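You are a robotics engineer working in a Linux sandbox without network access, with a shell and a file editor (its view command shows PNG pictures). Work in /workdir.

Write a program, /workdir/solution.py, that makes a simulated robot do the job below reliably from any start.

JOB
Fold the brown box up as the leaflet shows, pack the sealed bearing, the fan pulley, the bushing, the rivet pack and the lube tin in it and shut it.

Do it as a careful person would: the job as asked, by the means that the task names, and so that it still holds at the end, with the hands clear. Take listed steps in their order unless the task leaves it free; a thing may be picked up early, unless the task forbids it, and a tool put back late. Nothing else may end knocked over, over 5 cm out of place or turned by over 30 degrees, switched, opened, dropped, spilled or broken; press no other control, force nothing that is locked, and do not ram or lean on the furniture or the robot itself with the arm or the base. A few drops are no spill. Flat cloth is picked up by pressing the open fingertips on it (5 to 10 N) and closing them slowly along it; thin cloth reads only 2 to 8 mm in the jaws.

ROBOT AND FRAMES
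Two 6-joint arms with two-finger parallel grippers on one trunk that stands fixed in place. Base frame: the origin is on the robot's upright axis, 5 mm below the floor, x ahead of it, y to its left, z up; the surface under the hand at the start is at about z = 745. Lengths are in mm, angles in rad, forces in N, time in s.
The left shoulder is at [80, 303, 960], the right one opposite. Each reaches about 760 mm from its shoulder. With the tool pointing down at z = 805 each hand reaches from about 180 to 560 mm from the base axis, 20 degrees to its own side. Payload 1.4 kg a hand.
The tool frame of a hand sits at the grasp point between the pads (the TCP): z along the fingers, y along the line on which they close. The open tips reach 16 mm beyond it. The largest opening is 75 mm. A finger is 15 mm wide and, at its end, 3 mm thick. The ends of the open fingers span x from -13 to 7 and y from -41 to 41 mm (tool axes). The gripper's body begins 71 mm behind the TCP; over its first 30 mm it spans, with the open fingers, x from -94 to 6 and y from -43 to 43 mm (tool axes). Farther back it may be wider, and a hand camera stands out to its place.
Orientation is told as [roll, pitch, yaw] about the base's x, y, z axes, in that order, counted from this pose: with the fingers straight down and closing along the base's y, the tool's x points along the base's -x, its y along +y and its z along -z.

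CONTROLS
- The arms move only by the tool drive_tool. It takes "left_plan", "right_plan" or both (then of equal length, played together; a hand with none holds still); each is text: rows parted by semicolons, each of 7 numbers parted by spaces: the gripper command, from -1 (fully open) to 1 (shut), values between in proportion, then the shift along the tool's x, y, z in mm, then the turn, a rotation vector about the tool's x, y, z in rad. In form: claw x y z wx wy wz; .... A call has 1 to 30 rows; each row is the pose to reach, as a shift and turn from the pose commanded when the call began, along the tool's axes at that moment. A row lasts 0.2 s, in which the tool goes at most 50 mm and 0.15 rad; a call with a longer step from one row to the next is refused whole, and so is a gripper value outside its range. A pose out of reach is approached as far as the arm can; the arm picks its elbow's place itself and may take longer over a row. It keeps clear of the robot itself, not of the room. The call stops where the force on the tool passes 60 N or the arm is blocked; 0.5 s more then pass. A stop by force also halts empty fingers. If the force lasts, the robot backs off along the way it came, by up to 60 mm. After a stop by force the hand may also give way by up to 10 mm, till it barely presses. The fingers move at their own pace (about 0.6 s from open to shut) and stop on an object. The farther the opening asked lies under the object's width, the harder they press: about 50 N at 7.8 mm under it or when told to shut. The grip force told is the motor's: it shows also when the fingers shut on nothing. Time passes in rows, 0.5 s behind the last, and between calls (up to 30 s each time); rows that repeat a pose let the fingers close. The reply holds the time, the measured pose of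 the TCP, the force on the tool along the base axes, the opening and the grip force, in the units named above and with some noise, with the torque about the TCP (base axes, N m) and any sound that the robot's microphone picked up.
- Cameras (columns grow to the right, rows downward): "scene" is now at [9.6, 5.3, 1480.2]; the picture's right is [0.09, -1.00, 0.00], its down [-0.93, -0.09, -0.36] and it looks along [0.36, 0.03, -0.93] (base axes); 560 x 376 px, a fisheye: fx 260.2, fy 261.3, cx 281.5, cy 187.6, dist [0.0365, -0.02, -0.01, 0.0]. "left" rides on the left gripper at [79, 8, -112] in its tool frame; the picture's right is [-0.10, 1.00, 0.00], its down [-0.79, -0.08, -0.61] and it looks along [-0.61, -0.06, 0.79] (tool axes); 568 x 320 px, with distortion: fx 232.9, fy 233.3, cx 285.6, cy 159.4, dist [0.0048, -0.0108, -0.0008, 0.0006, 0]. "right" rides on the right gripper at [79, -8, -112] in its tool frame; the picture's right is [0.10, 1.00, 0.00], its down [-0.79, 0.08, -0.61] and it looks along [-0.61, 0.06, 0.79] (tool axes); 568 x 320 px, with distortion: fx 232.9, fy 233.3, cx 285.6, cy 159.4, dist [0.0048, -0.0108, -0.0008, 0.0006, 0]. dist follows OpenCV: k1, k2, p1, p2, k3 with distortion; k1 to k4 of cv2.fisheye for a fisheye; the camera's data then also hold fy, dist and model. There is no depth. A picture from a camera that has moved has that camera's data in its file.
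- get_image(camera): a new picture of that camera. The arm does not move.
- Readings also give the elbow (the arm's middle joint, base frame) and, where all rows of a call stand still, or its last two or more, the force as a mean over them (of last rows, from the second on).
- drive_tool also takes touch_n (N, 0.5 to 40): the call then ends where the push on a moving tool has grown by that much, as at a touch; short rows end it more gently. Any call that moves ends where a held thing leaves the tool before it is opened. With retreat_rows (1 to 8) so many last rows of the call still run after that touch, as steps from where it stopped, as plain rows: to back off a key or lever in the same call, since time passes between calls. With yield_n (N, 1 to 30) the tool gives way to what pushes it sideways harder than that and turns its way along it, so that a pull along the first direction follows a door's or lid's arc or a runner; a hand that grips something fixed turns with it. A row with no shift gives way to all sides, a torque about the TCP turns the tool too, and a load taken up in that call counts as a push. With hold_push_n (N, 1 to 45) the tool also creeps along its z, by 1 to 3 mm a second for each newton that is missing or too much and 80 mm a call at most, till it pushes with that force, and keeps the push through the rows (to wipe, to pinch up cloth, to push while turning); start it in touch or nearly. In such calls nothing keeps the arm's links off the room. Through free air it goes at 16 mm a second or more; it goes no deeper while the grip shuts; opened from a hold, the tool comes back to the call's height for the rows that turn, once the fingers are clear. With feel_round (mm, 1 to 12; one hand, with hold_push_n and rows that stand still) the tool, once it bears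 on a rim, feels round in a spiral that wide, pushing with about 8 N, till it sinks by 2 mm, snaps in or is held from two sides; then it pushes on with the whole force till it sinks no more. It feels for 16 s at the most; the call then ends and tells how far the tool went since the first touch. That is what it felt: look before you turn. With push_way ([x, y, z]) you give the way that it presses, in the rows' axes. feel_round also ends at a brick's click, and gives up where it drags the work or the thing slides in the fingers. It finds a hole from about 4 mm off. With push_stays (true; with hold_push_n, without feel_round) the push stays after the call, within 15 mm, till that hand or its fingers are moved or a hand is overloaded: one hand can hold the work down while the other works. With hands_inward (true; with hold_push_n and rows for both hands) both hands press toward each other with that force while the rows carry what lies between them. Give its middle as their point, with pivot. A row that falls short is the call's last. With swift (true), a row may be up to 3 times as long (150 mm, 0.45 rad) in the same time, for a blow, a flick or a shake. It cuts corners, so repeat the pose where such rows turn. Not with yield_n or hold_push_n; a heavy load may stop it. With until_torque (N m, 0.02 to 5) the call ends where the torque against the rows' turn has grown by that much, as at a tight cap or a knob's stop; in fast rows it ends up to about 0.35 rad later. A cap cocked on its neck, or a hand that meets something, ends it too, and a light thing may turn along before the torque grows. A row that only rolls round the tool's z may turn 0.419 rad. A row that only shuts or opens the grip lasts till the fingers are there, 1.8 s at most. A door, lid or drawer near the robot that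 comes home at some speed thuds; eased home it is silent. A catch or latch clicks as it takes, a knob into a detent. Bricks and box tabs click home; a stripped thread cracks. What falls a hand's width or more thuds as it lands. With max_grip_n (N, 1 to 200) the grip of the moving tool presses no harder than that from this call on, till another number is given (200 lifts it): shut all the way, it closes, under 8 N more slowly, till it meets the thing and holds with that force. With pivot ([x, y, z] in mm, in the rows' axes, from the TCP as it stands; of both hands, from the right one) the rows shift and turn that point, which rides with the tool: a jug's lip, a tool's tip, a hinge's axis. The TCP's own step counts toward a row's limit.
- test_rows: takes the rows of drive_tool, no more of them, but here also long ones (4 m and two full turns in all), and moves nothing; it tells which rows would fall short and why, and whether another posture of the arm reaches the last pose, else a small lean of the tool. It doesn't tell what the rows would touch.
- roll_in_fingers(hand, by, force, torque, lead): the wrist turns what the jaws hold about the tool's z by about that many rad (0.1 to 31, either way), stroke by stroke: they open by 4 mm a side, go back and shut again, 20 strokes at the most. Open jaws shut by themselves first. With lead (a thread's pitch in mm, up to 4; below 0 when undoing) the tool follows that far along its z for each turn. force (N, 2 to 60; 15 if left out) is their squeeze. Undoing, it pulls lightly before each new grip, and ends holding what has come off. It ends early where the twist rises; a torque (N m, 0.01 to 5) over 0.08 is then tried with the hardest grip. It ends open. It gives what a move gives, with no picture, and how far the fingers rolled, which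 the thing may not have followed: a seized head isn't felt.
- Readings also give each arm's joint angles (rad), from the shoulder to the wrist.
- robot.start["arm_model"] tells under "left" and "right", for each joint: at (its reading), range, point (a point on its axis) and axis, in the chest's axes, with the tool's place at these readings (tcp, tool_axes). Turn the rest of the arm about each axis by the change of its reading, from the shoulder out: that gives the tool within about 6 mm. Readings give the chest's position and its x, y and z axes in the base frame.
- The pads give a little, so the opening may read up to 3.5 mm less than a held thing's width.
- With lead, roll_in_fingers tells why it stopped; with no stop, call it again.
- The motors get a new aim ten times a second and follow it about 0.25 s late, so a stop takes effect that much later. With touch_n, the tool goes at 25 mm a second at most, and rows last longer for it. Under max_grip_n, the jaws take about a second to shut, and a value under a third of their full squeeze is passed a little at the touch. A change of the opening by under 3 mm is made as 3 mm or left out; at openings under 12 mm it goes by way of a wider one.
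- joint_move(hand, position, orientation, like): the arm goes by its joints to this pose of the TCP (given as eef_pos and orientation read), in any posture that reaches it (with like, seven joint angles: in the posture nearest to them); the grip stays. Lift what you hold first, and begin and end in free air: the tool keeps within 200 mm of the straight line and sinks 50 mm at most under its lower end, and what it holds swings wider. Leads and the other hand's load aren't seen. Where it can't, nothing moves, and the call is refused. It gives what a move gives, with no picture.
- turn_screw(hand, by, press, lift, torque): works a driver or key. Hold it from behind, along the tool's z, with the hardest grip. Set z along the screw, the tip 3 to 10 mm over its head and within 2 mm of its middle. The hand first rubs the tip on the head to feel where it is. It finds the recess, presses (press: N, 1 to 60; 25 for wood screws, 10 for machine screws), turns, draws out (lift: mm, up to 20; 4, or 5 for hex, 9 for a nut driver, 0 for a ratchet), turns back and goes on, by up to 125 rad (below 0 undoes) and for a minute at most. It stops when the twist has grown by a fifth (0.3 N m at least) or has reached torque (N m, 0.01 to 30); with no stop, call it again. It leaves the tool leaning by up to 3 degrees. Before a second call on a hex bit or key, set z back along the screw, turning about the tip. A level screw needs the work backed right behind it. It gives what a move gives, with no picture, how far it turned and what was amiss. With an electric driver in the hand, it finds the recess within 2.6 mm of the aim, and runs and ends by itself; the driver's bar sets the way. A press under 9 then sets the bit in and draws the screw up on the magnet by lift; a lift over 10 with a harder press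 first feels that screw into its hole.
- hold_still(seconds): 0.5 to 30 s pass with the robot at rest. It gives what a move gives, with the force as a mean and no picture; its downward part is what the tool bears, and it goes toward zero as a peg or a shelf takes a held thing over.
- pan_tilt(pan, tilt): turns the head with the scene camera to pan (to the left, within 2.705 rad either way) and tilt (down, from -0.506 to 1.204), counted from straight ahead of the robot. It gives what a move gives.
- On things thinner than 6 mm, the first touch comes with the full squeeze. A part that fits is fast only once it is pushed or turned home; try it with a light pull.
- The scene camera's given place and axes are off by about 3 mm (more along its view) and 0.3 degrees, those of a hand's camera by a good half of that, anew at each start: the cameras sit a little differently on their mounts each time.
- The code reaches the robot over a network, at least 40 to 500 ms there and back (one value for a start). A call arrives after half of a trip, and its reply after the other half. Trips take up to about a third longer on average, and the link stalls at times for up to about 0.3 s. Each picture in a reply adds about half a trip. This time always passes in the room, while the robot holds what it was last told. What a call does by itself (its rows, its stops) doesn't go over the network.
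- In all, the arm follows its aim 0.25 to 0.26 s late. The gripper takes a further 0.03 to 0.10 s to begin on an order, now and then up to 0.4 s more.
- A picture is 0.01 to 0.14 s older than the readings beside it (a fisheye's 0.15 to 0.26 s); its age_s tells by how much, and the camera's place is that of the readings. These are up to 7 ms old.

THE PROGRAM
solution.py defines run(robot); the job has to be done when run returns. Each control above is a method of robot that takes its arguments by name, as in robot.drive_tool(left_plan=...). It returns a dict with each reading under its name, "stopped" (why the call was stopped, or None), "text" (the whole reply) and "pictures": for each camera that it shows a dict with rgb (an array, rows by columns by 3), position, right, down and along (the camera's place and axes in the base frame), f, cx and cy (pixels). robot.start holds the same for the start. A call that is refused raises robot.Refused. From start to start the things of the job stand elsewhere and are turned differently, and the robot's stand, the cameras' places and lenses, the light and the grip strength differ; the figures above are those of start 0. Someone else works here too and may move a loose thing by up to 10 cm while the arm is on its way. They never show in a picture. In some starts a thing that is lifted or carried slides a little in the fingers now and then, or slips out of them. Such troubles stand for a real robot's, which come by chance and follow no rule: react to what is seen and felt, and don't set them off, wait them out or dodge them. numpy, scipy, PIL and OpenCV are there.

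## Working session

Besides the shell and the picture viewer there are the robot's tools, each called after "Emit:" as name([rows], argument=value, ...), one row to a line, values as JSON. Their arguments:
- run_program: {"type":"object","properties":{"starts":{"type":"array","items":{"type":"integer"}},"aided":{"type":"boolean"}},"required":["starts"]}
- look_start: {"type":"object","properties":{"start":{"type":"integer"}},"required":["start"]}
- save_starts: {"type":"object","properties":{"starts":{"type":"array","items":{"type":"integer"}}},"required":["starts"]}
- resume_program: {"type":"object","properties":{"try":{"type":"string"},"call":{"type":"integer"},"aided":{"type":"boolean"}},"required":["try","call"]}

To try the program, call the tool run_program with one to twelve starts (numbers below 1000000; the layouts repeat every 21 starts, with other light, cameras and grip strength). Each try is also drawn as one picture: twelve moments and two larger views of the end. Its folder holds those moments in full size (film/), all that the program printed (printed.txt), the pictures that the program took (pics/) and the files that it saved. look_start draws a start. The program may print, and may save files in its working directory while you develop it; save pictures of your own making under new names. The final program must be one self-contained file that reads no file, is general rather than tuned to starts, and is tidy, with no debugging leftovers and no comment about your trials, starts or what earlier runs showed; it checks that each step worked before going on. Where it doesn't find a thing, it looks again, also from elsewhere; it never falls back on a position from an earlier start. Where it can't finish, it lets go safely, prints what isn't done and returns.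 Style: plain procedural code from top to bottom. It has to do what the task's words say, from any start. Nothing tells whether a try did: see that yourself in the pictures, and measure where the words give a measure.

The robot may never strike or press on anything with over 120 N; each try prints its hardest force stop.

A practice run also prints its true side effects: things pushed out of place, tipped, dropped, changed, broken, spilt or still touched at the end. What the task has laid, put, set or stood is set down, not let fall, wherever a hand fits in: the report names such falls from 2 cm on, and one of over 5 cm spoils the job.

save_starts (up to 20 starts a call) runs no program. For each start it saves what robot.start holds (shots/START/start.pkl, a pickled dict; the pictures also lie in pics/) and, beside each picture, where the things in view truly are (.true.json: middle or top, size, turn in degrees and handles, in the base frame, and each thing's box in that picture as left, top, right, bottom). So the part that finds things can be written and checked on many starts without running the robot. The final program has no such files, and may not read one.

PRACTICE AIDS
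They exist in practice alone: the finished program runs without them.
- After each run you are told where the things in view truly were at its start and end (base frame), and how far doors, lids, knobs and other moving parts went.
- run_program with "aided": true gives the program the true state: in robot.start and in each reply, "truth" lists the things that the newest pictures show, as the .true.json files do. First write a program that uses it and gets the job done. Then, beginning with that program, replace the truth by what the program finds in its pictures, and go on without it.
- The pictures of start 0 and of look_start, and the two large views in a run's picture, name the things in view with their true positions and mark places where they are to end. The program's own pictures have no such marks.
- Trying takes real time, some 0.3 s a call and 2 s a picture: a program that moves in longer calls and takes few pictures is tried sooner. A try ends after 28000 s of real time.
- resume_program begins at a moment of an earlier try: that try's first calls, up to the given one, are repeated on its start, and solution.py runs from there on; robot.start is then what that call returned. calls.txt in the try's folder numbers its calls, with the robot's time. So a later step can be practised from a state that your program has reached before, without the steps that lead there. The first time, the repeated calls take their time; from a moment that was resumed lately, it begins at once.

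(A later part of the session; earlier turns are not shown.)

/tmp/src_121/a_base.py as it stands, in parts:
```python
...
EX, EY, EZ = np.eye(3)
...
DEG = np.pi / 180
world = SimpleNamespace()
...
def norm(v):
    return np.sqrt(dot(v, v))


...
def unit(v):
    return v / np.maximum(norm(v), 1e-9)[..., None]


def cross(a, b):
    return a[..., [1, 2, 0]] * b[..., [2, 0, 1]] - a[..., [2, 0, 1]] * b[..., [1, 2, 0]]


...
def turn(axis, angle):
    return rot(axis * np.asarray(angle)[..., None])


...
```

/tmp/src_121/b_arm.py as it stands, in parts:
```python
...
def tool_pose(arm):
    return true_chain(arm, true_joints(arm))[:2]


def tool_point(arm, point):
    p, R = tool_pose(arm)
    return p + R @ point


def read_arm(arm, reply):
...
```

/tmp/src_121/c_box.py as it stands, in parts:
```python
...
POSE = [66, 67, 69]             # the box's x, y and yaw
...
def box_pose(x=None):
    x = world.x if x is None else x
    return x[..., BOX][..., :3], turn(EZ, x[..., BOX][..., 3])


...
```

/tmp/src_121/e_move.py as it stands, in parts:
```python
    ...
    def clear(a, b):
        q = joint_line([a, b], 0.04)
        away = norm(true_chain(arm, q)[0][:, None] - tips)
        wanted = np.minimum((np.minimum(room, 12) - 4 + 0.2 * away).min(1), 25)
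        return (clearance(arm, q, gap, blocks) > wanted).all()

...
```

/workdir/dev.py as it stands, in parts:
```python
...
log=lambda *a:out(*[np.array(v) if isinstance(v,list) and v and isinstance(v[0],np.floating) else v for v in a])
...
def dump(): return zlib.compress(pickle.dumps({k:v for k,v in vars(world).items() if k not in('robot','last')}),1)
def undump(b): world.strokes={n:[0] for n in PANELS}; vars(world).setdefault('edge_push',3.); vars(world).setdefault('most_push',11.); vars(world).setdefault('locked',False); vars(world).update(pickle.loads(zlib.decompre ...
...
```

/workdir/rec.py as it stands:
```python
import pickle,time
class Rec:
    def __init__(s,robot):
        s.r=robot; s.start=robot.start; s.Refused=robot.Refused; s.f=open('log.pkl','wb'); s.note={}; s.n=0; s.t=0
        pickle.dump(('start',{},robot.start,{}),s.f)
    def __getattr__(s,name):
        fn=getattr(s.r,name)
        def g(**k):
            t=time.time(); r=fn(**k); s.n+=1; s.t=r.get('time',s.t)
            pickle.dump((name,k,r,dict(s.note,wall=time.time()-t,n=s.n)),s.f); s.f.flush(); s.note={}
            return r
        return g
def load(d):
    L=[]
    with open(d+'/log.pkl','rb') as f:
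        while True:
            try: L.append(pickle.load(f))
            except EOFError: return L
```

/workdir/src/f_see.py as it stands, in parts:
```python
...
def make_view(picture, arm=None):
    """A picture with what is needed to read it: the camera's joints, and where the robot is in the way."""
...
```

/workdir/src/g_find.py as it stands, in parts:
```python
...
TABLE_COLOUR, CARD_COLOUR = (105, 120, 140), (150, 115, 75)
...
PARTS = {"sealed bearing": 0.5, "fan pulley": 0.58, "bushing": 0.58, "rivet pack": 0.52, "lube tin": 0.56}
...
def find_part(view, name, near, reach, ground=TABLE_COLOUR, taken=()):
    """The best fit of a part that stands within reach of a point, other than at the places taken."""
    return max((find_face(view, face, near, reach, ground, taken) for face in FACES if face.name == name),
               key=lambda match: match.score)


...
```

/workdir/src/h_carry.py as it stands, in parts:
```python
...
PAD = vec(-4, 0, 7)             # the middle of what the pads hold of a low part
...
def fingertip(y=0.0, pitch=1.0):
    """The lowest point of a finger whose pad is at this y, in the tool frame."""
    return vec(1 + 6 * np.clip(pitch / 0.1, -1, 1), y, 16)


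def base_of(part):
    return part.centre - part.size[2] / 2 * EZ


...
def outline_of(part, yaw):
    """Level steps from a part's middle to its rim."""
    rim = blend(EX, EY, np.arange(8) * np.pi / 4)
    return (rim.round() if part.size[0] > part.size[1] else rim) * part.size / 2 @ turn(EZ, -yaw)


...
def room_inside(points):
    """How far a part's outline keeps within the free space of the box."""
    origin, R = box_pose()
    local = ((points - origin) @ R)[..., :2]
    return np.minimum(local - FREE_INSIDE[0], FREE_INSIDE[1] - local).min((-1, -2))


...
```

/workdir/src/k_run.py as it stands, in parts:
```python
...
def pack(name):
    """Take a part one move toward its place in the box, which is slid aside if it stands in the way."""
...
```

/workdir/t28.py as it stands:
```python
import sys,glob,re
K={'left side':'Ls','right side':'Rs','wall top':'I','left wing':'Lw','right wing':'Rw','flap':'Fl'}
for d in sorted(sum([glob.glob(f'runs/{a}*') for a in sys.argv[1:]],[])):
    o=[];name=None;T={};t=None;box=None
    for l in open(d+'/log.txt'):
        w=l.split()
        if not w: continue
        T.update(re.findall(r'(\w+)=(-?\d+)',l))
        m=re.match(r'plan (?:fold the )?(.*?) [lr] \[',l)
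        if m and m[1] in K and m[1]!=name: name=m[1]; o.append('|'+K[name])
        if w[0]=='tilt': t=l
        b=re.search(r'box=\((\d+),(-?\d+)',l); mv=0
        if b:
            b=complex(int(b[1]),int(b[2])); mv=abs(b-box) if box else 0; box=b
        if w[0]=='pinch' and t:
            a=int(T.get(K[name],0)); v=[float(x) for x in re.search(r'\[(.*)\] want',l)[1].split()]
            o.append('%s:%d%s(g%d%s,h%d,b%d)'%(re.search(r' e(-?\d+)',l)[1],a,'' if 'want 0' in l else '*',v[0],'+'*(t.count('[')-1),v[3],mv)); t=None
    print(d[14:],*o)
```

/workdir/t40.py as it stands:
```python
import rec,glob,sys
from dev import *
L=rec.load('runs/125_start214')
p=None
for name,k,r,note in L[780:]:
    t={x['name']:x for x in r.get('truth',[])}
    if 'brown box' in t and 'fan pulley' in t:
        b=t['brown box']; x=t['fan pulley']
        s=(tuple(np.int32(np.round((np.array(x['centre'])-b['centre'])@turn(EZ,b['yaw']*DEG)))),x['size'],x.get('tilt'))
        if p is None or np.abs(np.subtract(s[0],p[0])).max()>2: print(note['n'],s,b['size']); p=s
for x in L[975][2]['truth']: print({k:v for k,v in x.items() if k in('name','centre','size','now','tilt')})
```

```bash
cd /workdir && cat > t41.py <<'E'
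"""packed parts: believed / head-seen place against the truth, in the box frame"""
import dev,sys,rec,re
from dev import *
from multiprocessing import Pool
class B: n=0
def one(d):
    L={x[3]['n']:x for x in rec.load(d)[1:]}; o=[]
    cks=re.findall(r'## (\d+) (pack|shut)',open(d+'/log.txt').read())
    for n,w in cks[1:]:
        n=int(n); undump(open(f'{d}/ck_{n}.pkl','rb').read()); world.robot=B
        k=n
        while L[k][1].get('camera')!='scene': k-=1
        v=make_view(L[k][2]['pictures']['scene'],None); t={x['name']:x for x in L[k][2]['truth']}
        if 'brown box' not in t: continue
        b=t['brown box']; og,R=box_pose()
        for name in sorted(world.packed):
            if name not in t: continue
            tru=((np.array(t[name]['centre'])-b['centre'])@turn(EZ,b['yaw']*DEG))[:2]
            p=world.parts[name]; f=max((find_part(v,name,base_of(p),25,g) for g in(CARD_COLOUR,TABLE_COLOUR)),key=lambda f:f.score)
            o.append((d[-3:],n,name,tru,((p.centre-og)@R)[:2],((f.centre-og)@R)[:2],f.score,room_inside(f.centre+outline_of(f,f.yaw)),room_inside(p.centre+outline_of(p,p.yaw)),getattr(p,'score',0)))
    return o
if __name__=='__main__':
    O=sum(Pool(6).map(one,sorted(sum([glob.glob(f'runs/{a}*') for a in sys.argv[1:]],[]))),[])
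    pickle.dump(O,open('/tmp/t41.pkl','wb'))
    for name in PARTS:
        S=[x for x in O if x[2]==name]
        e1=np.array([x[4]-x[3] for x in S]); e2=np.array([x[5]-x[3] for x in S])
        print(name,len(S),'believed',e1.mean(0).round(1),e1.std(0).round(1),abs(e1).max(0).round(),'head',e2.mean(0).round(1),e2.std(0).round(1),abs(e2).max(0).round(),'score',np.percentile([x[6] for x in S],(0,20,50)).round(2),'room',np.sort([x[7] for x in S])[:5].round())
    for x in O:
        if x[0]=='214' and 'pull' in x[2] or norm(x[5]-x[3])>7: print(x[:3],*[a.round() for a in x[3:6]],np.round(x[6:],2))
E
nproc; time ./py t41.py 125
```

```text
2
sealed bearing 24 believed [0.2 0.1] [1.1 1.1] [2. 2.] head [-0.7  1.9] [2.3 1.8] [5. 6.] score [0.5 0.6 0.6] room [5. 6. 6. 6. 7.]
fan pulley 21 believed [-2.9 -2.8] [4.2 4. ] [9. 7.] head [-1.9  1.7] [2.4 1.4] [6. 4.] score [0.6 0.7 0.7] room [-3. -2. -2. -2. -2.]
bushing 67 believed [ 0.5 -1.3] [1.4 2.7] [4. 9.] head [-1.3  1.4] [1.9 1.2] [4. 3.] score [0.6 0.6 0.7] room [45. 48. 48. 48. 48.]
rivet pack 43 believed [-0.  -0.4] [2.2 1.9] [4. 5.] head [-0.3  1.2] [2.  1.6] [5. 6.] score [0.7 0.8 0.8] room [-5. -5. -5. -5. -1.]
lube tin 38 believed [3.1 0.4] [6.  2.5] [19.  5.] head [0.3 2.2] [1.6 2. ] [4. 5.] score [0.8 0.8 0.8] room [-2. -1.  1.  1.  3.]
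('214', 844, 'fan pulley') [ 64. -18.] [ 56. -25.] [ 60. -18.] [ 0.7 -2.4  0.5  0.8]
('214', 872, 'fan pulley') [ 64. -18.] [ 56. -25.] [ 60. -18.] [ 0.7 -2.4  0.5  0.8]
('214', 880, 'fan pulley') [ 64. -18.] [ 56. -25.] [ 60. -18.] [ 0.7 -2.4  0.5  0.8]
('214', 888, 'fan pulley') [ 64. -18.] [ 56. -25.] [ 60. -18.] [ 0.7 -2.4  0.5  0.8]
('214', 896, 'fan pulley') [ 64. -18.] [ 56. -25.] [ 60. -16.] [ 0.7 -2.8  0.5  0.8]
('214', 922, 'fan pulley') [ 64. -18.] [ 56. -25.] [ 58. -17.] [ 0.7 -0.3  0.5  0.8]
('214', 948, 'fan pulley') [ 65. -18.] [ 56. -25.] [ 60. -18.] [ 0.6 -2.3  0.5  0.8]
('214', 985, 'fan pulley') [ 63. -18.] [ 56. -25.] [ 57. -17.] [0.7 0.1 0.5 0.8]
real	0m53.539s
user	1m37.598s
sys	0m2.938s
```

```bash
cd /workdir && sed -n '/^def look(/,/^def search_parts/p' src/g_look.py; cat > t42.py <<'E'
"""offset of a held part in the jaws: seen by the hand against the truth at set-down"""
import dev,sys,rec,re
from dev import *
from multiprocessing import Pool
class B: n=0
def one(d):
    L={x[3]['n']:x for x in rec.load(d)[1:]}; o=[]
    cks=[int(n) for n,w in re.findall(r'## (\d+) (pack|shut)',open(d+'/log.txt').read())]
    for a,b in zip(cks,cks[1:]):
        for k in range(a+1,b):
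            c=L[k][1].get('camera')
            if c not in('left','right') or 'world' not in L[k][3]: continue
            undump(L[k][3]['world']); world.robot=B; arm={x.hand:x for x in world.arms}[c]
            if not arm.load: continue
            p=arm.load; v=make_view(L[k][2]['pictures'][c],arm); R=tool_pose(arm)[1]; pad=tool_point(arm,PAD)
            low=min(tool_point(arm,fingertip(0,s))[2] for s in(-1,1))
            f=find_part(v,p.name,np.r_[pad[:2],low],20,CARD_COLOUR); way=unit(cross(R[:,1],EZ))
            # truth at release
            j=k
            while j<b and not(c+'_finger_gap' in L[j][2] and L[j][2][c+'_finger_gap']>arm.read_gap+4): j+=1
            if j==b: break
            m=j
            while 'world' not in L[m][3]: m+=1
            undump(open(f'{d}/ck_{b}.pkl','rb').read()) if 0 else undump(L[m][3]['world'])
            a2={x.hand:x for x in world.arms}[c]; note_reply(L[j][2]) if 'note_reply' in globals() else absorb(L[j][2])
            og,Rb=box_pose(); padb=(tool_point(a2,PAD)-og)@Rb; w2=unit(cross(tool_pose(a2)[1][:,1],EZ))@Rb
            T=None
            for i in range(j,b+1):
                t={x['name']:x for x in L[i][2].get('truth',[])}
                if p.name in t and 'brown box' in t: bb=t['brown box']; T=(np.array(t[p.name]['centre'])-bb['centre'])@turn(EZ,bb['yaw']*DEG)
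            if T is not None: o.append('%s %s %-7s score %.2f seen %5.1f across %5.1f | true %5.1f across %5.1f'%(d[-3:],k,p.name.split()[-1],f.score,(f.centre-pad)@way,(f.centre-pad)@R[:,1],(T-padb)@w2,(T-padb)@cross(EZ,w2)))
            break
    return o
if __name__=='__main__':
    print('\n'.join(sum(Pool(2).map(one,sorted(sum([glob.glob(f'runs/{a}*') for a in sys.argv[1:]],[]))),[])))
E
grep -n "^def " src/b_arm.py src/e_move.py | cut -d: -f3 | tr '\n' ' '
```

```text
def look(arm=None):
    """Bring the box's state up to date, with the head and one hand or with all three cameras."""
    views = [add_evidence(take_view(camera)) for camera in [None] + ([arm] if arm else world.arms)]
    expected, doubts = world.x.copy(), dict(world.doubts)
    quality = fit_box(views)
    if quality < 0.7:
        log("POOR %.2f" % quality)  # DEV
        doubt_all()
        quality = fit_box(views)
    if quality < 0.55:                                      # something in a hand's view may pass for card
        log("POOR %.2f, head alone" % quality)  # DEV
        move_box(expected[POSE])
        world.x, world.doubts = expected, doubts
        quality = fit_box(views[:1])
    compare(quality)  # DEV
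    if quality < 0.5:
        raise Failed("the box does not look as it should")
    return views


def loose_parts():
    return [name for name in PARTS if name not in world.packed]


def missing_parts():
    return [name for name in PARTS if name not in world.parts]


def view_past(arm, swings):
    """The head's view with a resting arm swung aside by the first of these angles that there is room for."""
    postures = REST_JOINTS + np.outer(swings, np.eye(6)[0])
    for q in postures[clearance(arm, postures, 75.0, everything_but(arm)) > 30][:1]:
        travel_joints(arm, q)
    view = take_view()
    rest(arm)
    return view


def view_of(arm, spots):
    """A hand's view of as many of these spots on its side as it can take in."""
    near = spots[norm(spots - arm.shoulder) < np.minimum(norm(spots - other(arm).shoulder) + 50, 780)]
    q, seen = viewpoints(arm, near, 130, 260, 40, CLOSE_VIEW) if len(near) else ([], [])
    if len(q):
        travel_joints(arm, q[seen.argmax()], 75.0)
    view = take_view(arm)
    rest(arm)
    return view


def search_parts():
def make_arm(start, hand, first_index) def chain(arm, q) def solve_joints(arm, p, R) def joint_loads(arm, q, force=NO_FORCE) def strain(arm, q, push) def joint_error(cal, torque) def true_chain(arm, q, cal=None) def true_joints_for(arm, p, R) def motor_torque(arm) def true_joints(arm) def tool_pose(arm) def tool_point(arm, point) def read_arm(arm, reply) def call(name, **arguments) def friction_lead(arm, load, way) def plan_commands(arm, joints, gaps, forces) def send_rows(arms, commands, **options) def wait(seconds) def recover(arms, stopped) def recover_command(arm) def send_commands(arms, commands, **options) def play_joints(tracks, hold=0, free=False, **options) def track(arm, path) def play(arm, path, **options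) def place(point, R, tool, gap, force=np.zeros(3)) def between(start, end, count) def through(start, points, step) def here(arm) def lag(arm, point) def shifted(point, shift, gap=None) def move(arm, *points, step=15.0, **options) def grip(arm, gap, force) def joint_line(knots, step) def find_route(arm, start, goal, gap, blocks) def travel_joints(arm, goal, gap=None) def travel(arm, point) def at_rest(arm) def rest(arm) def take_control(arm) 
```

```bash
cd /workdir && sed -i "s/note_reply(L\[j\]\[2\]) if 'note_reply' in globals() else absorb(L\[j\]\[2\])/read_arm(a2,L[j-1][2])/" t42.py && time ./py t42.py 125
```

```text
214 804 bushing score 0.09 seen -23.7 across  -1.7 | true   3.9 across   6.1
214 832 pulley  score 0.44 seen   1.8 across   0.2 | true  -0.7 across   3.0
214 860 bearing score 0.24 seen  -2.5 across  -1.1 | true   7.3 across   2.2
214 910 tin     score 0.48 seen  -1.1 across  -0.1 | true   0.5 across  -0.8
214 936 pack    score 0.00 seen  -6.7 across -24.0 | true   4.6 across   3.9
216 705 bushing score 0.16 seen -11.0 across  -1.2 | true  -2.8 across   3.1
216 734 tin     score 0.54 seen   1.9 across  -1.3 | true  -3.6 across   2.5
216 780 pack    score 0.28 seen  -3.6 across  14.6 | true   4.9 across  -1.9
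216 803 bearing score 0.40 seen   4.2 across  -0.7 | true   2.1 across  -1.1
216 826 pulley  score 0.44 seen   0.3 across  -2.6 | true   0.7 across  -3.5
218 784 bushing score 0.16 seen -11.0 across  -2.1 | true  -2.1 across   0.5
218 809 pack    score 0.18 seen  -8.1 across  12.1 | true   7.9 across  -4.5
218 838 tin     score 0.56 seen  -3.5 across   0.9 | true   2.7 across   1.2
218 861 bearing score 0.45 seen   1.3 across  -0.7 | true   0.3 across  -3.3
218 884 pulley  score 0.44 seen   3.1 across  -1.8 | true  -0.7 across  -0.4
219 723 bushing score 0.00 seen -24.2 across  -6.2 | true   5.5 across  -2.1
219 757 pack    score 0.35 seen  -9.2 across  -0.0 | true   2.5 across  -0.6
219 781 tin     score 0.51 seen   4.3 across   0.4 | true   1.1 across   0.7
219 804 pulley  score 0.39 seen   6.0 across  -0.6 | true   0.3 across  -5.4
219 827 bearing score 0.41 seen   2.2 across  -1.2 | true   7.3 across  -1.0
220 725 bushing score 0.22 seen -11.5 across  -0.5 | true  -2.5 across   1.9
220 761 pack    score 0.00 seen -24.2 across  -6.3 | true  11.1 across   1.1
220 789 tin     score 0.23 seen  -7.1 across   2.8 | true  -1.6 across   2.2
220 813 bearing score 0.43 seen   1.2 across  -1.1 | true  -0.8 across   0.2
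220 837 pulley  score 0.41 seen   4.2 across   0.7 | true  -3.9 across  -1.9
221 783 bushing score 0.13 seen -11.0 across  -0.1 | true   2.6 across  -1.1
221 811 pack    score 0.26 seen -12.5 across   3.8 | true   2.9 across   0.7
221 837 tin     score 0.41 seen  -2.4 across   0.8 | true   3.7 across  -2.1
221 863 pulley  score 0.17 seen  17.7 across   6.3 | true   8.5 across   2.3
221 886 bearing score 0.21 seen  -1.7 across   1.0 | true   1.3 across  -2.3
222 738 bushing score 0.05 seen -23.0 across  -1.1 | true  -1.8 across   2.6
222 763 pack    score 0.21 seen -12.3 across   8.5 | true   2.5 across   0.1
222 789 tin     score 0.56 seen   3.5 across   2.0 | true  -0.5 across   1.4
222 812 bearing score 0.09 seen  -7.3 across   6.4 | true   1.6 across  -0.0
222 835 pulley  score 0.30 seen  -2.1 across  -4.1 | true   2.3 across  -2.5
223 901 bushing score 0.10 seen -15.5 across  -1.2 | true  -4.8 across   0.7
223 926 pack    score 0.24 seen -12.7 across  11.2 | true  -0.9 across   1.9
223 976 tin     score 0.30 seen  -4.0 across   0.0 | true   2.5 across  -4.0
223 1010 pulley  score 0.18 seen -11.6 across  -1.2 | true  -4.0 across  -1.1
223 1033 bearing score 0.23 seen  -1.3 across  -3.3 | true   0.4 across   0.6
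224 800 bushing score 0.17 seen -15.0 across  -0.2 | true  -3.6 across   3.1
224 828 pack    score 0.41 seen -11.0 across   1.1 | true   2.4 across   1.3
224 852 tin     score 0.59 seen   9.5 across   1.1 | true  -0.2 across  -4.5
224 875 bearing score 0.41 seen  -2.7 across   0.4 | true  -1.5 across   1.7
224 898 pulley  score 0.43 seen   1.7 across  -2.1 | true   1.9 across  -2.9
225 698 bushing score 0.14 seen -11.0 across  -1.2 | true  -1.0 across   0.3
225 727 pack    score 0.00 seen -21.5 across -12.7 | true -13.1 across   0.2
225 753 tin     score 0.32 seen -13.5 across   3.7 | true   5.3 across  -2.9
225 777 bearing score 0.18 seen  -5.1 across  -5.9 | true   0.7 across  -0.2
225 800 pulley  score 0.28 seen   0.1 across   1.1 | true  -1.2 across  -0.5
230 677 bushing score 0.11 seen -22.4 across  -5.3 | true   1.3 across   0.3
230 713 tin     score 0.14 seen -12.4 across  10.8 | true   1.0 across   3.4
230 747 pack    score 0.27 seen  -7.8 across  10.5 | true  -1.3 across  -3.1
230 770 bearing score 0.38 seen  -0.1 across  -1.1 | true  -0.5 across  -1.7
230 793 pulley  score 0.41 seen  -1.4 across  -0.3 | true   2.7 across   0.2
real	0m22.863s
user	0m39.403s
sys	0m0.811s
```

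```bash
cd /workdir && grep -c AGAIN runs/12*/log.txt | tr '\n' ' '; cat > /tmp/q.py <<'E'
import dev,sys,rec,re
from dev import *
class B: n=0
L={x[3]['n']:x for x in rec.load('runs/125_start214')[1:]}
for k in range(818,840):
    if 'world' in L[k][3]: undump(L[k][3]['world']); print('   snapshot',world.x[POSE].round(2))
    a=world.arms[1] if 'arms' in vars(world) else None
    if a and 'right_eef_pos' in L[k][2]:
        read_arm(a,L[k][2]); og,R=box_pose(); t={x['name']:x for x in L[k][2].get('truth',[])}
        print(k,L[k][0],((tool_point(a,PAD)-og)@R).round(),a.read_gap,tool_point(a,PAD).round(),t.get('fan pulley',{}).get('centre'),t.get('brown box',{}).get('centre'))
    else: print(k,L[k][0],L[k][1].get('camera'))
E
cp /tmp/q.py t40.py; ./py t40.py
```

```text
runs/120_start115/log.txt:0 runs/120_start121/log.txt:0 runs/120_start127/log.txt:0 runs/120_start88/log.txt:0 runs/120_start90/log.txt:0 runs/120_start92/log.txt:0 runs/120_start93/log.txt:0 runs/120_start95/log.txt:0 runs/120_start96/log.txt:0 runs/120_start97/log.txt:0 runs/120_start98/log.txt:0 runs/120_start99/log.txt:0 runs/122_start213/log.txt:0 runs/123_start213/log.txt:0 runs/124_start213/log.txt:0 runs/125_start213/log.txt:0 runs/125_start214/log.txt:0 runs/125_start216/log.txt:0 runs/125_start218/log.txt:0 runs/125_start219/log.txt:0 runs/125_start220/log.txt:0 runs/125_start221/log.txt:0 runs/125_start222/log.txt:0 runs/125_start223/log.txt:0 runs/125_start224/log.txt:0 runs/125_start225/log.txt:0 runs/125_start230/log.txt:0    snapshot [454.9 104.9   3.4]
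818 get_image right
819 drive_tool [153. 729.  31.] 74.8 [ 465. -640.  781.] [478.0, -659.0, 755.0] [461.0, 106.0, 745.0]
820 drive_tool [156. 730.   6.] 74.8 [ 462. -641.  757.] [478.0, -659.0, 755.0] [461.0, 106.0, 745.0]
821 drive_tool [160. 723. -10.] 74.8 [ 457. -636.  740.] [478.0, -659.0, 755.0] [461.0, 106.0, 745.0]
   snapshot [454.9 104.9   3.4]
822 get_image right
823 drive_tool [149. 741.  26.] 74.8 [ 471. -651.  777.] [478.0, -659.0, 755.0] [461.0, 106.0, 745.0]
824 drive_tool [133. 754.  22.] 74.8 [ 490. -660.  772.] [478.0, -659.0, 755.0] [461.0, 106.0, 745.0]
825 drive_tool [141. 747.   1.] 74.8 [ 480. -655.  751.] [478.0, -659.0, 755.0] [461.0, 106.0, 745.0]
826 drive_tool [141. 747.   1.] 59.6 [ 480. -655.  752.] [477.0, -660.0, 755.0] [461.0, 106.0, 745.0]
827 drive_tool [141. 747.   1.] 59.6 [ 480. -655.  752.] [477.0, -660.0, 755.0] [461.0, 106.0, 745.0]
828 drive_tool [217. 219.  60.] 59.6 [ 291. -156.  811.] [329.0, -169.0, 796.0] [461.0, 106.0, 745.0]
829 drive_tool [147. -22.  86.] 59.6 [307.  94. 836.] [347.0, 61.0, 819.0] [461.0, 106.0, 745.0]
830 drive_tool [ 93. -71.  79.] 59.6 [349. 154. 830.] [392.0, 107.0, 816.0] [461.0, 106.0, 745.0]
   snapshot [454.9 104.9   3.4]
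831 get_image scene
   snapshot [454.9 104.9   3.4]
832 get_image right
833 drive_tool [ 62. -16.  17.] 59.6 [391. 107. 768.] [392.0, 106.0, 774.0] [460.0, 106.0, 745.0]
834 drive_tool [ 61. -18.  -1.] 59.6 [391. 109. 749.] [394.0, 109.0, 758.0] [460.0, 106.0, 745.0]
835 drive_tool [ 61. -17.  -2.] 59.6 [392. 109. 749.] [394.0, 110.0, 758.0] [460.0, 106.0, 745.0]
836 drive_tool [ 59. -18.  -2.] 68.6 [393. 109. 749.] [394.0, 111.0, 758.0] [460.0, 107.0, 745.0]
837 drive_tool [ 47. -29.  91.] 74.8 [403. 123. 841.] [394.0, 111.0, 758.0] [460.0, 107.0, 745.0]
   snapshot [454.9 104.9   3.4]
838 get_image scene
   snapshot [454.9 104.9   3.4]
839 get_image right
```

```bash
cd /workdir && sed -n 1,6p dev.py | cut -c1-250; tail -12 dev.py | cut -c1-200 | head -3; cat exp_full.py; cat > t42.py <<'E'
"""replays the packing: offset of a held part in the jaws by the last look against the truth at set-down"""
import dev,sys,rec,re
from dev import *
from multiprocessing import Pool
class Replay:
    class Refused(Exception): pass
    def __init__(s,L,n): s.L,s.n,s.t,s.note=L,n,0,{}
    def __getattr__(s,name):
        def g(**k):
            s.n+=1; assert s.L[s.n][0]==name,(s.n,name); return s.L[s.n][2]
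        return g
def one(d):
    L={x[3]['n']:x for x in rec.load(d)[1:]}; o=[]; S={}
    cks=[(int(n),w) for n,w in re.findall(r'## (\d+) (?:pack|shut) the (.*) t\d',open(d+'/log.txt').read())]
    dev.LOGF=open('/dev/null','w')
    lf,pu,sd=dev.look_for,dev.pick_up,dev.set_down
    def look_for(*a): S['f']=lf(*a); return S['f']
    def pick_up(arm,*a):
        w=pu(arm,*a); S['seen']=(S['f'].centre-tool_point(arm,PAD))@unit(cross(tool_pose(arm)[1][:,1],EZ)) if S['f'] else np.nan; S['sc']=S['f'].score if S['f'] else 0; return w
    def set_down(arm,put):
        sd(arm,put); og,R=box_pose(); S['pad']=(tool_point(arm,PAD)-og)@R; S['way']=unit(cross(tool_pose(arm)[1][:,1],EZ))@R; S['n']=world.robot.n; S['aim']=(put[:3]-og)@R; raise StopIteration
    dev.look_for,dev.pick_up,dev.set_down=look_for,pick_up,set_down
    for (a,name),(b,_) in zip(cks,cks[1:]):
        undump(open(f'{d}/ck_{a}.pkl','rb').read()); world.robot=Replay(L,a); world.last=L[a][2]; S.clear()
        try: dev.pack(name)
        except (StopIteration,Failed,AssertionError) as e: pass
        if 'pad' not in S or norm(S['aim'])>100: continue
        T=None
        for i in range(S['n'],b+1):
            t={x['name']:x for x in L[i][2].get('truth',[])}
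            if name in t and 'brown box' in t: bb=t['brown box']; T=(np.array(t[name]['centre'])-bb['centre'])@turn(EZ,bb['yaw']*DEG)
        o.append('%s %-7s %.2f seen %3.0f true %3.0f %3.0f off aim %s'%(d[-3:],name.split()[-1],S['sc'],S['seen'],(T-S['pad'])@S['way'],(T-S['pad'])@cross(EZ,S['way']),np.int32((T-S['aim'])[:2].round())))
    dev.look_for,dev.pick_up,dev.set_down=lf,pu,sd
    return o
if __name__=='__main__':
    print('\n'.join(sorted(sum(Pool(2).map(one,sorted(sum([glob.glob(f'runs/{a}*') for a in sys.argv[1:]],[]))),[]),key=lambda s:s[4:11])))
E
time ./py t42.py 125
```

```text
import glob,os,pickle
D=os.path.dirname(os.path.abspath(__file__))
for f in sorted(glob.glob(D+'/src/*.py')): exec(compile(open(f).read(),f,'exec'))
np.set_printoptions(suppress=True,precision=1,linewidth=200)
SH={'left side':'Ls','right side':'Rs','left front ear':'Lfe','right front ear':'Rfe','left back ear':'Lbe','right back ear':'Rbe','front wall':'F','wall top':'T','inner wall':'I','back wall':'B','lid':'Lid','lid flap':'Fl','left lid wing':'Lw','righ
MY={v:k.replace('lid flap','flap').replace('lid wing','wing') for k,v in SH.items()}
    out(' ',tag,'tip',(Rb.T@(p+R@vec(-5,0,16)-c)+[0,91.5,0]).round(),'rail',(Rb.T@(p+R@RAIL-c)+[0,91.5,0]).round(),'gap',arm.read_gap,arm.read_grip,'F',(Rb.T@world.last.get(arm.hand+'_contact_force',n

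def panel_point(name, point, x=None):
import dev,time
from dev import *
_call,T0=dev.call,time.time()
def call2(*a,**k):
    if time.time()-T0>56*60: raise TimeoutError('dev cut-off')
    return _call(*a,**k)
dev.call=call2
def run(rb): dev.run(rb); checkpoint('end')multiprocessing.pool.RemoteTraceback: 
"""
Traceback (most recent call last):
  File "/workdir/t42.py", line 25, in one
    try: dev.pack(name)
         ~~~~~~~~^^^^^^
  File "/workdir/src/k_run.py", line 68, in pack
    if not plan_packing(world.parts[name])[1]:
                        ~~~~~~~~~~~^^^^^^
KeyError: 'lid'
"""

The above exception was the direct cause of the following exception:

Traceback (most recent call last):
  File "/workdir/t42.py", line 36, in <module>
    print('\n'.join(sorted(sum(Pool(2).map(one,sorted(sum([glob.glob(f'runs/{a}*') for a in sys.argv[1:]],[]))),[]),key=lambda s:s[4:11])))
                               ~~~~~~~~~~~^^^^^^^^^^^^^^^^^^^^^^^^^^^^^^^^^^^^^^^^^^^^^^^^^^^^^^^^^^^^^^^^^^^^^
KeyError: 'lid'

real	2m42.796s
user	4m42.155s
sys	0m1.825s
```

```bash
cd /workdir && sed -i "s/except (StopIteration,Failed,AssertionError) as e/except (StopIteration,Failed,AssertionError,KeyError) as e/" t42.py && time ./py t42.py 125_start21 125_start220 125_start221 125_start225 | paste - -
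```

```text
214 bearing 0.68 seen   3 true  -2   2 off aim [7 6]	216 bearing 0.55 seen   4 true   5   0 off aim [ 0 -2]
218 bearing 0.71 seen   2 true  -1  -3 off aim [-3 -5]	219 bearing 0.65 seen   1 true   5  -1 off aim [-1 -7]
220 bearing 0.62 seen  -2 true  -2   2 off aim [-5 -3]	221 bearing 0.65 seen   2 true   0  -1 off aim [-4 -4]
225 bearing 0.63 seen   0 true   2  -0 off aim [-3 -1]	214 bushing 0.65 seen   1 true  -3   1 off aim [7 5]
216 bushing 0.74 seen  -1 true  -1   1 off aim [-4 -4]	218 bushing 0.75 seen   1 true  -3   1 off aim [-2 -5]
219 bushing 0.54 seen   4 true   4  -3 off aim [ 1 -8]	220 bushing 0.75 seen  -2 true  -3   3 off aim [-4 -2]
221 bushing 0.72 seen  -1 true   0  -1 off aim [-3 -4]	225 bushing 0.74 seen   4 true   1   1 off aim [-1 -1]
214 pack    0.62 seen  -1 true   3  -1 off aim [ 4 -1]	216 pack    0.68 seen   6 true   4   0 off aim [0 5]
218 pack    0.66 seen   2 true   4  -0 off aim [2 3]	219 pack    0.64 seen   1 true   1  -1 off aim [-2  0]
220 pack    0.51 seen  -0 true   9   1 off aim [9 0]	221 pack    0.63 seen  -1 true   1   1 off aim [-2  0]
225 pack    0.54 seen  -4 true -13  -1 off aim [-14   1]	214 pulley  0.58 seen  -2 true  -9  -0 off aim [15 10]
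216 pulley  0.54 seen  -1 true  -4  -1 off aim [-4  2]	218 pulley  0.57 seen   3 true  -1  -1 off aim [-4 -3]
219 pulley  0.48 seen   4 true  -1  -2 off aim [-3 -9]	220 pulley  0.42 seen  -0 true  -5  -3 off aim [-10  -3]
221 pulley  0.34 seen   1 true   6   2 off aim [-6  0]	225 pulley  0.58 seen   6 true  -0  -0 off aim [-4 -3]
214 tin     0.40 seen   1 true  -5  -1 off aim [ 7 -6]	216 tin     0.48 seen  -2 true  -6   3 off aim [-9  4]
218 tin     0.49 seen  -3 true  -2  -2 off aim [-5  0]	219 tin     0.56 seen  -4 true   0  -1 off aim [-5 -2]
220 tin     0.48 seen   1 true  -3   0 off aim [-4  5]	221 tin     0.55 seen   2 true   2  -2 off aim [-1 -1]
225 tin     0.55 seen   2 true   6  -3 off aim [-2 -5]	
real	1m33.608s
user	2m56.802s
sys	0m1.366s
```

```bash
cd /workdir && ./py t28.py 125 2>&1 | cut -c1-200 | tail -40; diff /tmp/src_121/i_work.py src/i_work.py; diff /tmp/src_121/k_run.py src/k_run.py; grep -n "def move_box" -A14 src/*.py | cut -c1-150
```

```text
213 |Ls 5:0(g63,h60,b0) 3:0(g62+,h14,b35) 3:0(g67,h9,b9) 9:0(g66,h13,b7)
214 |Rs 5:37*(g63,h-13,b0) 8:55*(g63,h-4,b25) |Ls 8:42*(g59,h-5,b83) 8:57*(g66,h-7,b17) |I 8:45*(g63,h1,b10) |Lw 8:55*(g65,h-5,b37) 8:88*(g65,h-3,b8) |Rw 8:25*(g66,h85,b130) 6:51*(g65,h-15,b90) |Fl 6:
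216 |Ls 5:40*(g69,h-3,b0) 5:59*(g67,h-4,b7) |Rs 5:34*(g57,h0,b174) 5:48*(g59,h-5,b15) |I 5:35*(g62,h7,b33) |Lw 5:20(g62+,h-8,b16) 8:62*(g59+,h-7,b5) |Rw 8:47*(g67,h-14,b32) |Fl 11:47*(g66,h-7,b8)
218 |Ls 5:0(g68,h2,b0) 5:36*(g63,h-5,b6) 5:50*(g64,h-3,b10) |Rs 5:42*(g69,h-3,b92) 5:58*(g68,h-8,b7) |I 5:30(g61,h8,b64) 5:18(g63,h-1,b15) |Lw 5:49*(g63,h-11,b72) |Rw 8:44*(g64+,h-17,b47) 11:66*(g59+,
219 |Ls 5:47*(g64,h-2,b0) 5:59*(g64,h-7,b7) |Rs 5:46*(g65,h-6,b105) 5:56*(g63,h-9,b12) |I 8:40*(g64,h-9,b9) |Lw 8:19(g65+,h-6,b4) 11:61*(g59,h-9,b3) |Rw 11:50*(g66,h-8,b2) |Fl 11:49*(g67+,h-6,b8)
220 |Rs 5:39*(g65+,h-8,b0) 5:56*(g63+,h-8,b12) |Ls 5:43*(g63,h-5,b0) 5:56*(g64,h-11,b11) |I 5:34*(g62,h4,b27) |Lw 5:58*(g65+,h0,b80) |Rw 5:56*(g68,h-3,b47) |Fl 5:56*(g67,h-6,b0)
221 |Ls 5:50*(g72,h8,b0) 5:68*(g71,h-4,b3) |Rs 5:55*(g66+,h-4,b122) |I 5:30(g63,h13,b34) 5:48*(g59,h0,b13) |Lw 5:46*(g67,h-2,b3) |Rw 5:44*(g66+,h-5,b10) |Fl 5:45*(g63,h-4,b8)
222 |Ls 5:2(g68,h-5,b11) 5:41*(g64,h-13,b0) 8:57*(g65,h-16,b0) |Rs 11:9(g63,h-11,b130) 11:48*(g65,h-12,b0) |I 11:36*(g64,h-5,b15) |Lw 11:9(g64,h-5,b0) 11:56*(g64,h-17,b0) |Rw 11:3(g65,h-3,b11) 11:5(g6
223 |Ls 5:12(g61,h-12,b0) 8:44*(g61,h2,b24) 8:52*(g61,h4,b20) |Rs 8:10(g64,h-9,b210) 11:10(g55,h11,b25) 11:46*(g61,h3,b14) |I 11:6(g64,h19,b42) 9:45*(g64+,h9,b15) |Lw 9:14(g63,h1,b18) 9:49*(g61,h6,b18
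224 |Rs 5:36*(g61,h-9,b0) 8:50*(g62,h-12,b10) |Ls 11:40*(g69,h-5,b52) 11:56*(g65,h-3,b9) |I 11:41*(g64,h-7,b6) |Lw 11:0(g63,h-4,b38) 11:11(g67,h-4,b0) 11:59*(g66,h-7,b0) |Rw 11:0(g67,h7,b0) 11:0(g70,h
225 |Rs 5:37*(g62,h-12,b0) 8:49*(g61,h-4,b22) |Ls 8:12(g64,h-11,b70) 11:50*(g66,h6,b22) |I 11:35*(g66,h11,b29) |Lw 11:38*(g67,h14,b92) 11:59*(g65,h-6,b4) |Rw 11:42*(g65,h-3,b66) |Fl 11:45*(g65,h2,b17)
230 |Ls 5:46*(g64,h-2,b0) 5:58*(g64,h-6,b11) |Rs 5:35*(g65,h-6,b58) |I 5:11(g65,h5,b94) |Lw 5:46*(g69,h-7,b51) |Rw 5:43*(g63,h-10,b19) |Fl 8:42*(g64,h6,b20)
199,201c199,203
< def work(arm, points, step=6.0, **options):
<     """Follow a path while the holding hand leans against its sideways force."""
<     path, holder = through(arm.aim, points, step), other(arm)
---
> def play_held(arm, path, **options):
>     """Follow a path while the other hand, if it holds the card, leans against its sideways force."""
>     holder = other(arm)
>     if at_rest(holder):
>         return play(arm, path, **options)
205a208,211
> 
> 
> def work(arm, points, step=6.0, **options):
>     play_held(arm, through(arm.aim, points, step), **options)
45c45
<         fold(name, 72, lambda: fold_panel(name, 142 * DEG), 10)
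---
>         fold(name, 72, lambda: fold_panel(name, 142 * DEG), 16)
54c54
<     fold("front wall", 30, lambda: raise_front() if angle_of(*FRONT) > 10 * DEG else lift_inner_wall(), 16)
---
>     fold("front wall", 30, lambda: raise_front() if angle_of(*FRONT) > 10 * DEG else lift_inner_wall(), 20)
60,61c60,61
<         fold(name, 88, lambda: fold_panel(name, 165 * DEG))
<     fold("flap", 48, lambda: fold_panel("flap", 107 * DEG))
---
>         fold(name, 88, lambda: fold_panel(name, 165 * DEG), 16)
>     fold("flap", 48, lambda: fold_panel("flap", 107 * DEG), 16)
src/c_box.py:96:def move_box(pose):
src/c_box.py-97-    """Note that the box has come to this pose with what it holds."""
src/c_box.py-98-    origin, change = box_pose()[0].copy(), pose - world.x[POSE]
src/c_box.py-99-    for part in (world.parts[name] for name in world.packed):
src/c_box.py-100-        part.centre = origin + change * [1, 1, 0] + turn(EZ, change[2]) @ (part.centre - origin)
src/c_box.py-101-        part.yaw += change[2]
src/c_box.py-102-    world.x[POSE] = pose
src/c_box.py-103-
src/c_box.py-104-
src/c_box.py-105-def angle_of(*names):
src/c_box.py-106-    return sum(world.x[crease(name)] for name in names)
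src/c_box.py-107-
src/c_box.py-108-
src/c_box.py-109-def expect(name, angle, doubt=7 * DEG):
src/c_box.py-110-    """Take a crease to be near this angle till the next look."""
```

```bash
cd /workdir && ./py t28.py 125 2>&1 | grep "^22[234]" | sed 's/([^)]*)//g'; awk '/fold the right wing/,/fold the flap/' runs/125_start224/log.txt | grep -v "^L\|tilt\|choose" | cut -c1-130; echo; awk '/fold the right wing/,/fold the flap/' runs/125_start222/log.txt | grep -v "^L\|tilt\|choose" | cut -c1-130; echo; grep -v "tilt\|choose" runs/125_start213/log.txt | cut -c1-140 | sed -n 14,60p
```

```text
222 |Ls 5:2 5:41* 8:57* |Rs 11:9 11:48* |I 11:36* |Lw 11:9 11:56* |Rw 11:3 11:5 11:44* |Fl 11:47*
223 |Ls 5:12 8:44* 8:52* |Rs 8:10 11:10 11:46* |I 11:6 9:45* |Lw 9:14 9:49* |Rw 9:0 7:0 7:49* |Fl 7:44*
224 |Rs 5:36* 8:50* |Ls 11:40* 11:56* |I 11:41* |Lw 11:0 11:11 11:59* |Rw 11:0 11:0 11:51* |Fl 11:43*
## 581 fold the right wing t1215
plan fold the right wing l [0.0,1.0,0.2] [] 0.29
 pinch -1,28 e11 [67.1 46.8 0. 7.3] want 0 tip 61,241,-2 F 4,-1,19 Lw=97 T=88
 pinch -23 -13,28 e11 [70.6 49.9 0.1 -7.8] want 0 tip 64,244,-2 F 3,0,18 box=(464,-123,746,-6,0)
## 633 fold the right wing t1307
slide [410. -120. -3.]
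plan fold the right wing l [-25.0,1.0,0.0] [] 0.73
 pinch 4,28 e11 [72.2 53.4 7.9 2.9] want 52 tip 70,265,-2 F 7,-1,16 Rw=51 box=(408,-128,746,-3,0)
 pinch -2,32 p11 [69.4 49.9 7.6 1. ] want 88 tip 63,262,-1 F 3,-1,22 Rw=88 box=(404,-128,746,-3,0)
 pinch 0,39 p11 [67.1 12.1 0.1 -1. ] want 165 tip 60,263,-1 F 4,0,21 Rw=164
## 688 fold the flap t1421

## 526 fold the right wing t1238
slide [410. -120. -3.]
plan fold the right wing l [0.0,1.0,0.2] [] 0.59
 pinch 0,28 e11 [65. 44.4 0.1 -3.9] want 0 tip 72,241,2 F 5,-1,19 F=89 Lw=97 Rw=3 box=(407,-111,743,-3,0)
 pinch -4 5,28 e11 [65. 45.2 0.1 -5.1] want 0 tip 78,238,2 F 7,-1,17 Rw=5
 pinch 1,28 e11 [62. 41.6 3.2 -13.7] want 56 tip 83,238,2 F 10,-1,15 Rw=44 box=(402,-111,743,-3,0)
 pinch 1,32 p11 [63.2 45.8 6.3 -9.4] want 88 tip 76,239,3 F 7,0,16 Rw=64
 pinch -2,37 p11 [67. 13.2 5.9 -5.1] want 115 tip 68,238,3 F 4,-1,20 Ls=91 Rw=152 box=(398,-114,743,-1,0)
 pinch 2,42 p11 [48. 12. 0.1 -2.4] want 165 tip 62,238,3 F 3,-1,24 Rw=167
## 628 fold the flap t1462

 pinch 5,19 e5 [63.3 47.1 0. 60. ] want 0 tip -27,11,-4 F -3,-3,32 box=(502,6,743,-11,0)
L75 0.94 @447,8,-12
 pinch 4,19 e3 [62.1 43.3 0.1 14. ] want 0 tip -73,-1,-2 F -4,-2,31 box=(467,2,743,-11,0)
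L98 0.95 Ls3(0) @456,3,-12
saw rivet pack [696. 183.] 0.76
## 102 fold the left side t208
plan fold the left side r [0.0,1.0,0.3] [] 0.83
 pinch 5 3,19 e3 [67.3 50.5 0.1 9.4] want 0 tip -76,-5,-3 F -4,-1,33 box=(469,-7,743,-11,0)
L131 0.96 @463,-2,-12
## 135 fold the left side t267
plan fold the left side r [-25.0,1.0,0.3] [55.0,115.0,0.0,0.6] 0.15
 pinch 7 2,19 e9 [66.7 47.5 0. 13.3] want 0 tip -71,-36,1 F -7,-2,29 box=(476,-9,743,-8,0)
POOR 0.60
L165 0.64 Ls56(0) Rs3(0) F11(0) @469,-6,-10 err-7,3,3,-2
POOR 0.49
L171 0.59 Ls50(0) Rs29 Lfe10(0) Lbe3(0) F1 Lw3(0) Rw5 @445,4,-15 err-25,12,3,-6
## 171 fold the left side t345
plan fold the left side r [0.0,1.0,0.3] [55.0,190.0,0.0,0.6] 0.07
POOR 0.62
L176 0.69 Rs9(0) Lfe7(0) Lbe-1 F26 B3(0) Lid-5(0) Rw1 @463,-5,-11 err-8,3,3,-2
 pinch 6 2,35 p9 [59.1 32.5 0.1 2.4] want 115 tip -66,-3,-1 F -4,-1,31 
POOR 0.63
L187 0.64 Ls79(0) Lfe-12(0) err-15,3,3,-4
POOR 0.49
L193 0.57 Ls57(0) Rs36 Lfe9(0) Lbe4(0) Rbe4 F18(0) Fl-5(0) Rw5 @447,3,-15 err-32,11,3,-7
## 193 fold the left side t410
plan fold the left side r [0.0,1.0,0.3] [] 0.77
POOR 0.62
L196 0.70 Rs3(0) Lfe5(0) F26(0) Fl1 Lw6(0) Rw2 @464,-5,-11 err-15,3,3,-3
 pinch 6 1,41 p3 [56.6 16.5 0.1 13.8] want 142 tip -54,1,-1 F 0,0,30 box=(485,-11,743,-7,0)
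POOR 0.66
L211 0.68 Ls83(0) Rs8(0) Lfe-9(0) Lbe-3(0) @459,-9,-12
POOR 0.49
L215 0.58 Ls55(0) Rs36 Lfe10(0) Rfe-3 Lbe5(0) F21(0) I-5(0) Lw9(0) Rw7 @444,-2,-14 err-33,10,3,-7
## 215 fold the left side t469
plan fold the left side r [25.0,1.0,0.3] [] 0.7
POOR 0.63
L218 0.69 Rs13(0) F33(0) Fl10 @463,-10,-10 err-14,2,3,-3
 pinch 3,38 p3 [54.7 15.2 0.1 17.8] want 142 tip -52,29,-3 F -2,-2,30 box=(488,-10,743,-7,0)
POOR 0.64
L230 0.66 Ls85(0) Rs10(0) Lfe-6(0) Lbe-3(0) F28(0) B6(0) Fl6 @457,-12,-12 err-21,2,3,-4
POOR 0.49
L234 0.58 Ls56(0) Rs36 Lfe11(0) F23(0) Lid-9(0) Fl2 Lw14(0) @444,-6,-15 err-34,8,3,-7
## 234 fold the left side t521
plan fold the left side r [25.0,1.0,0.3] [] 0.7
POOR 0.60
L237 0.70 Rs4(0) Lfe8(0) Lbe0 F36(0) Fl7 Lw11(0) Rw3 @465,-14,-10 err-13,0,3,-2
```

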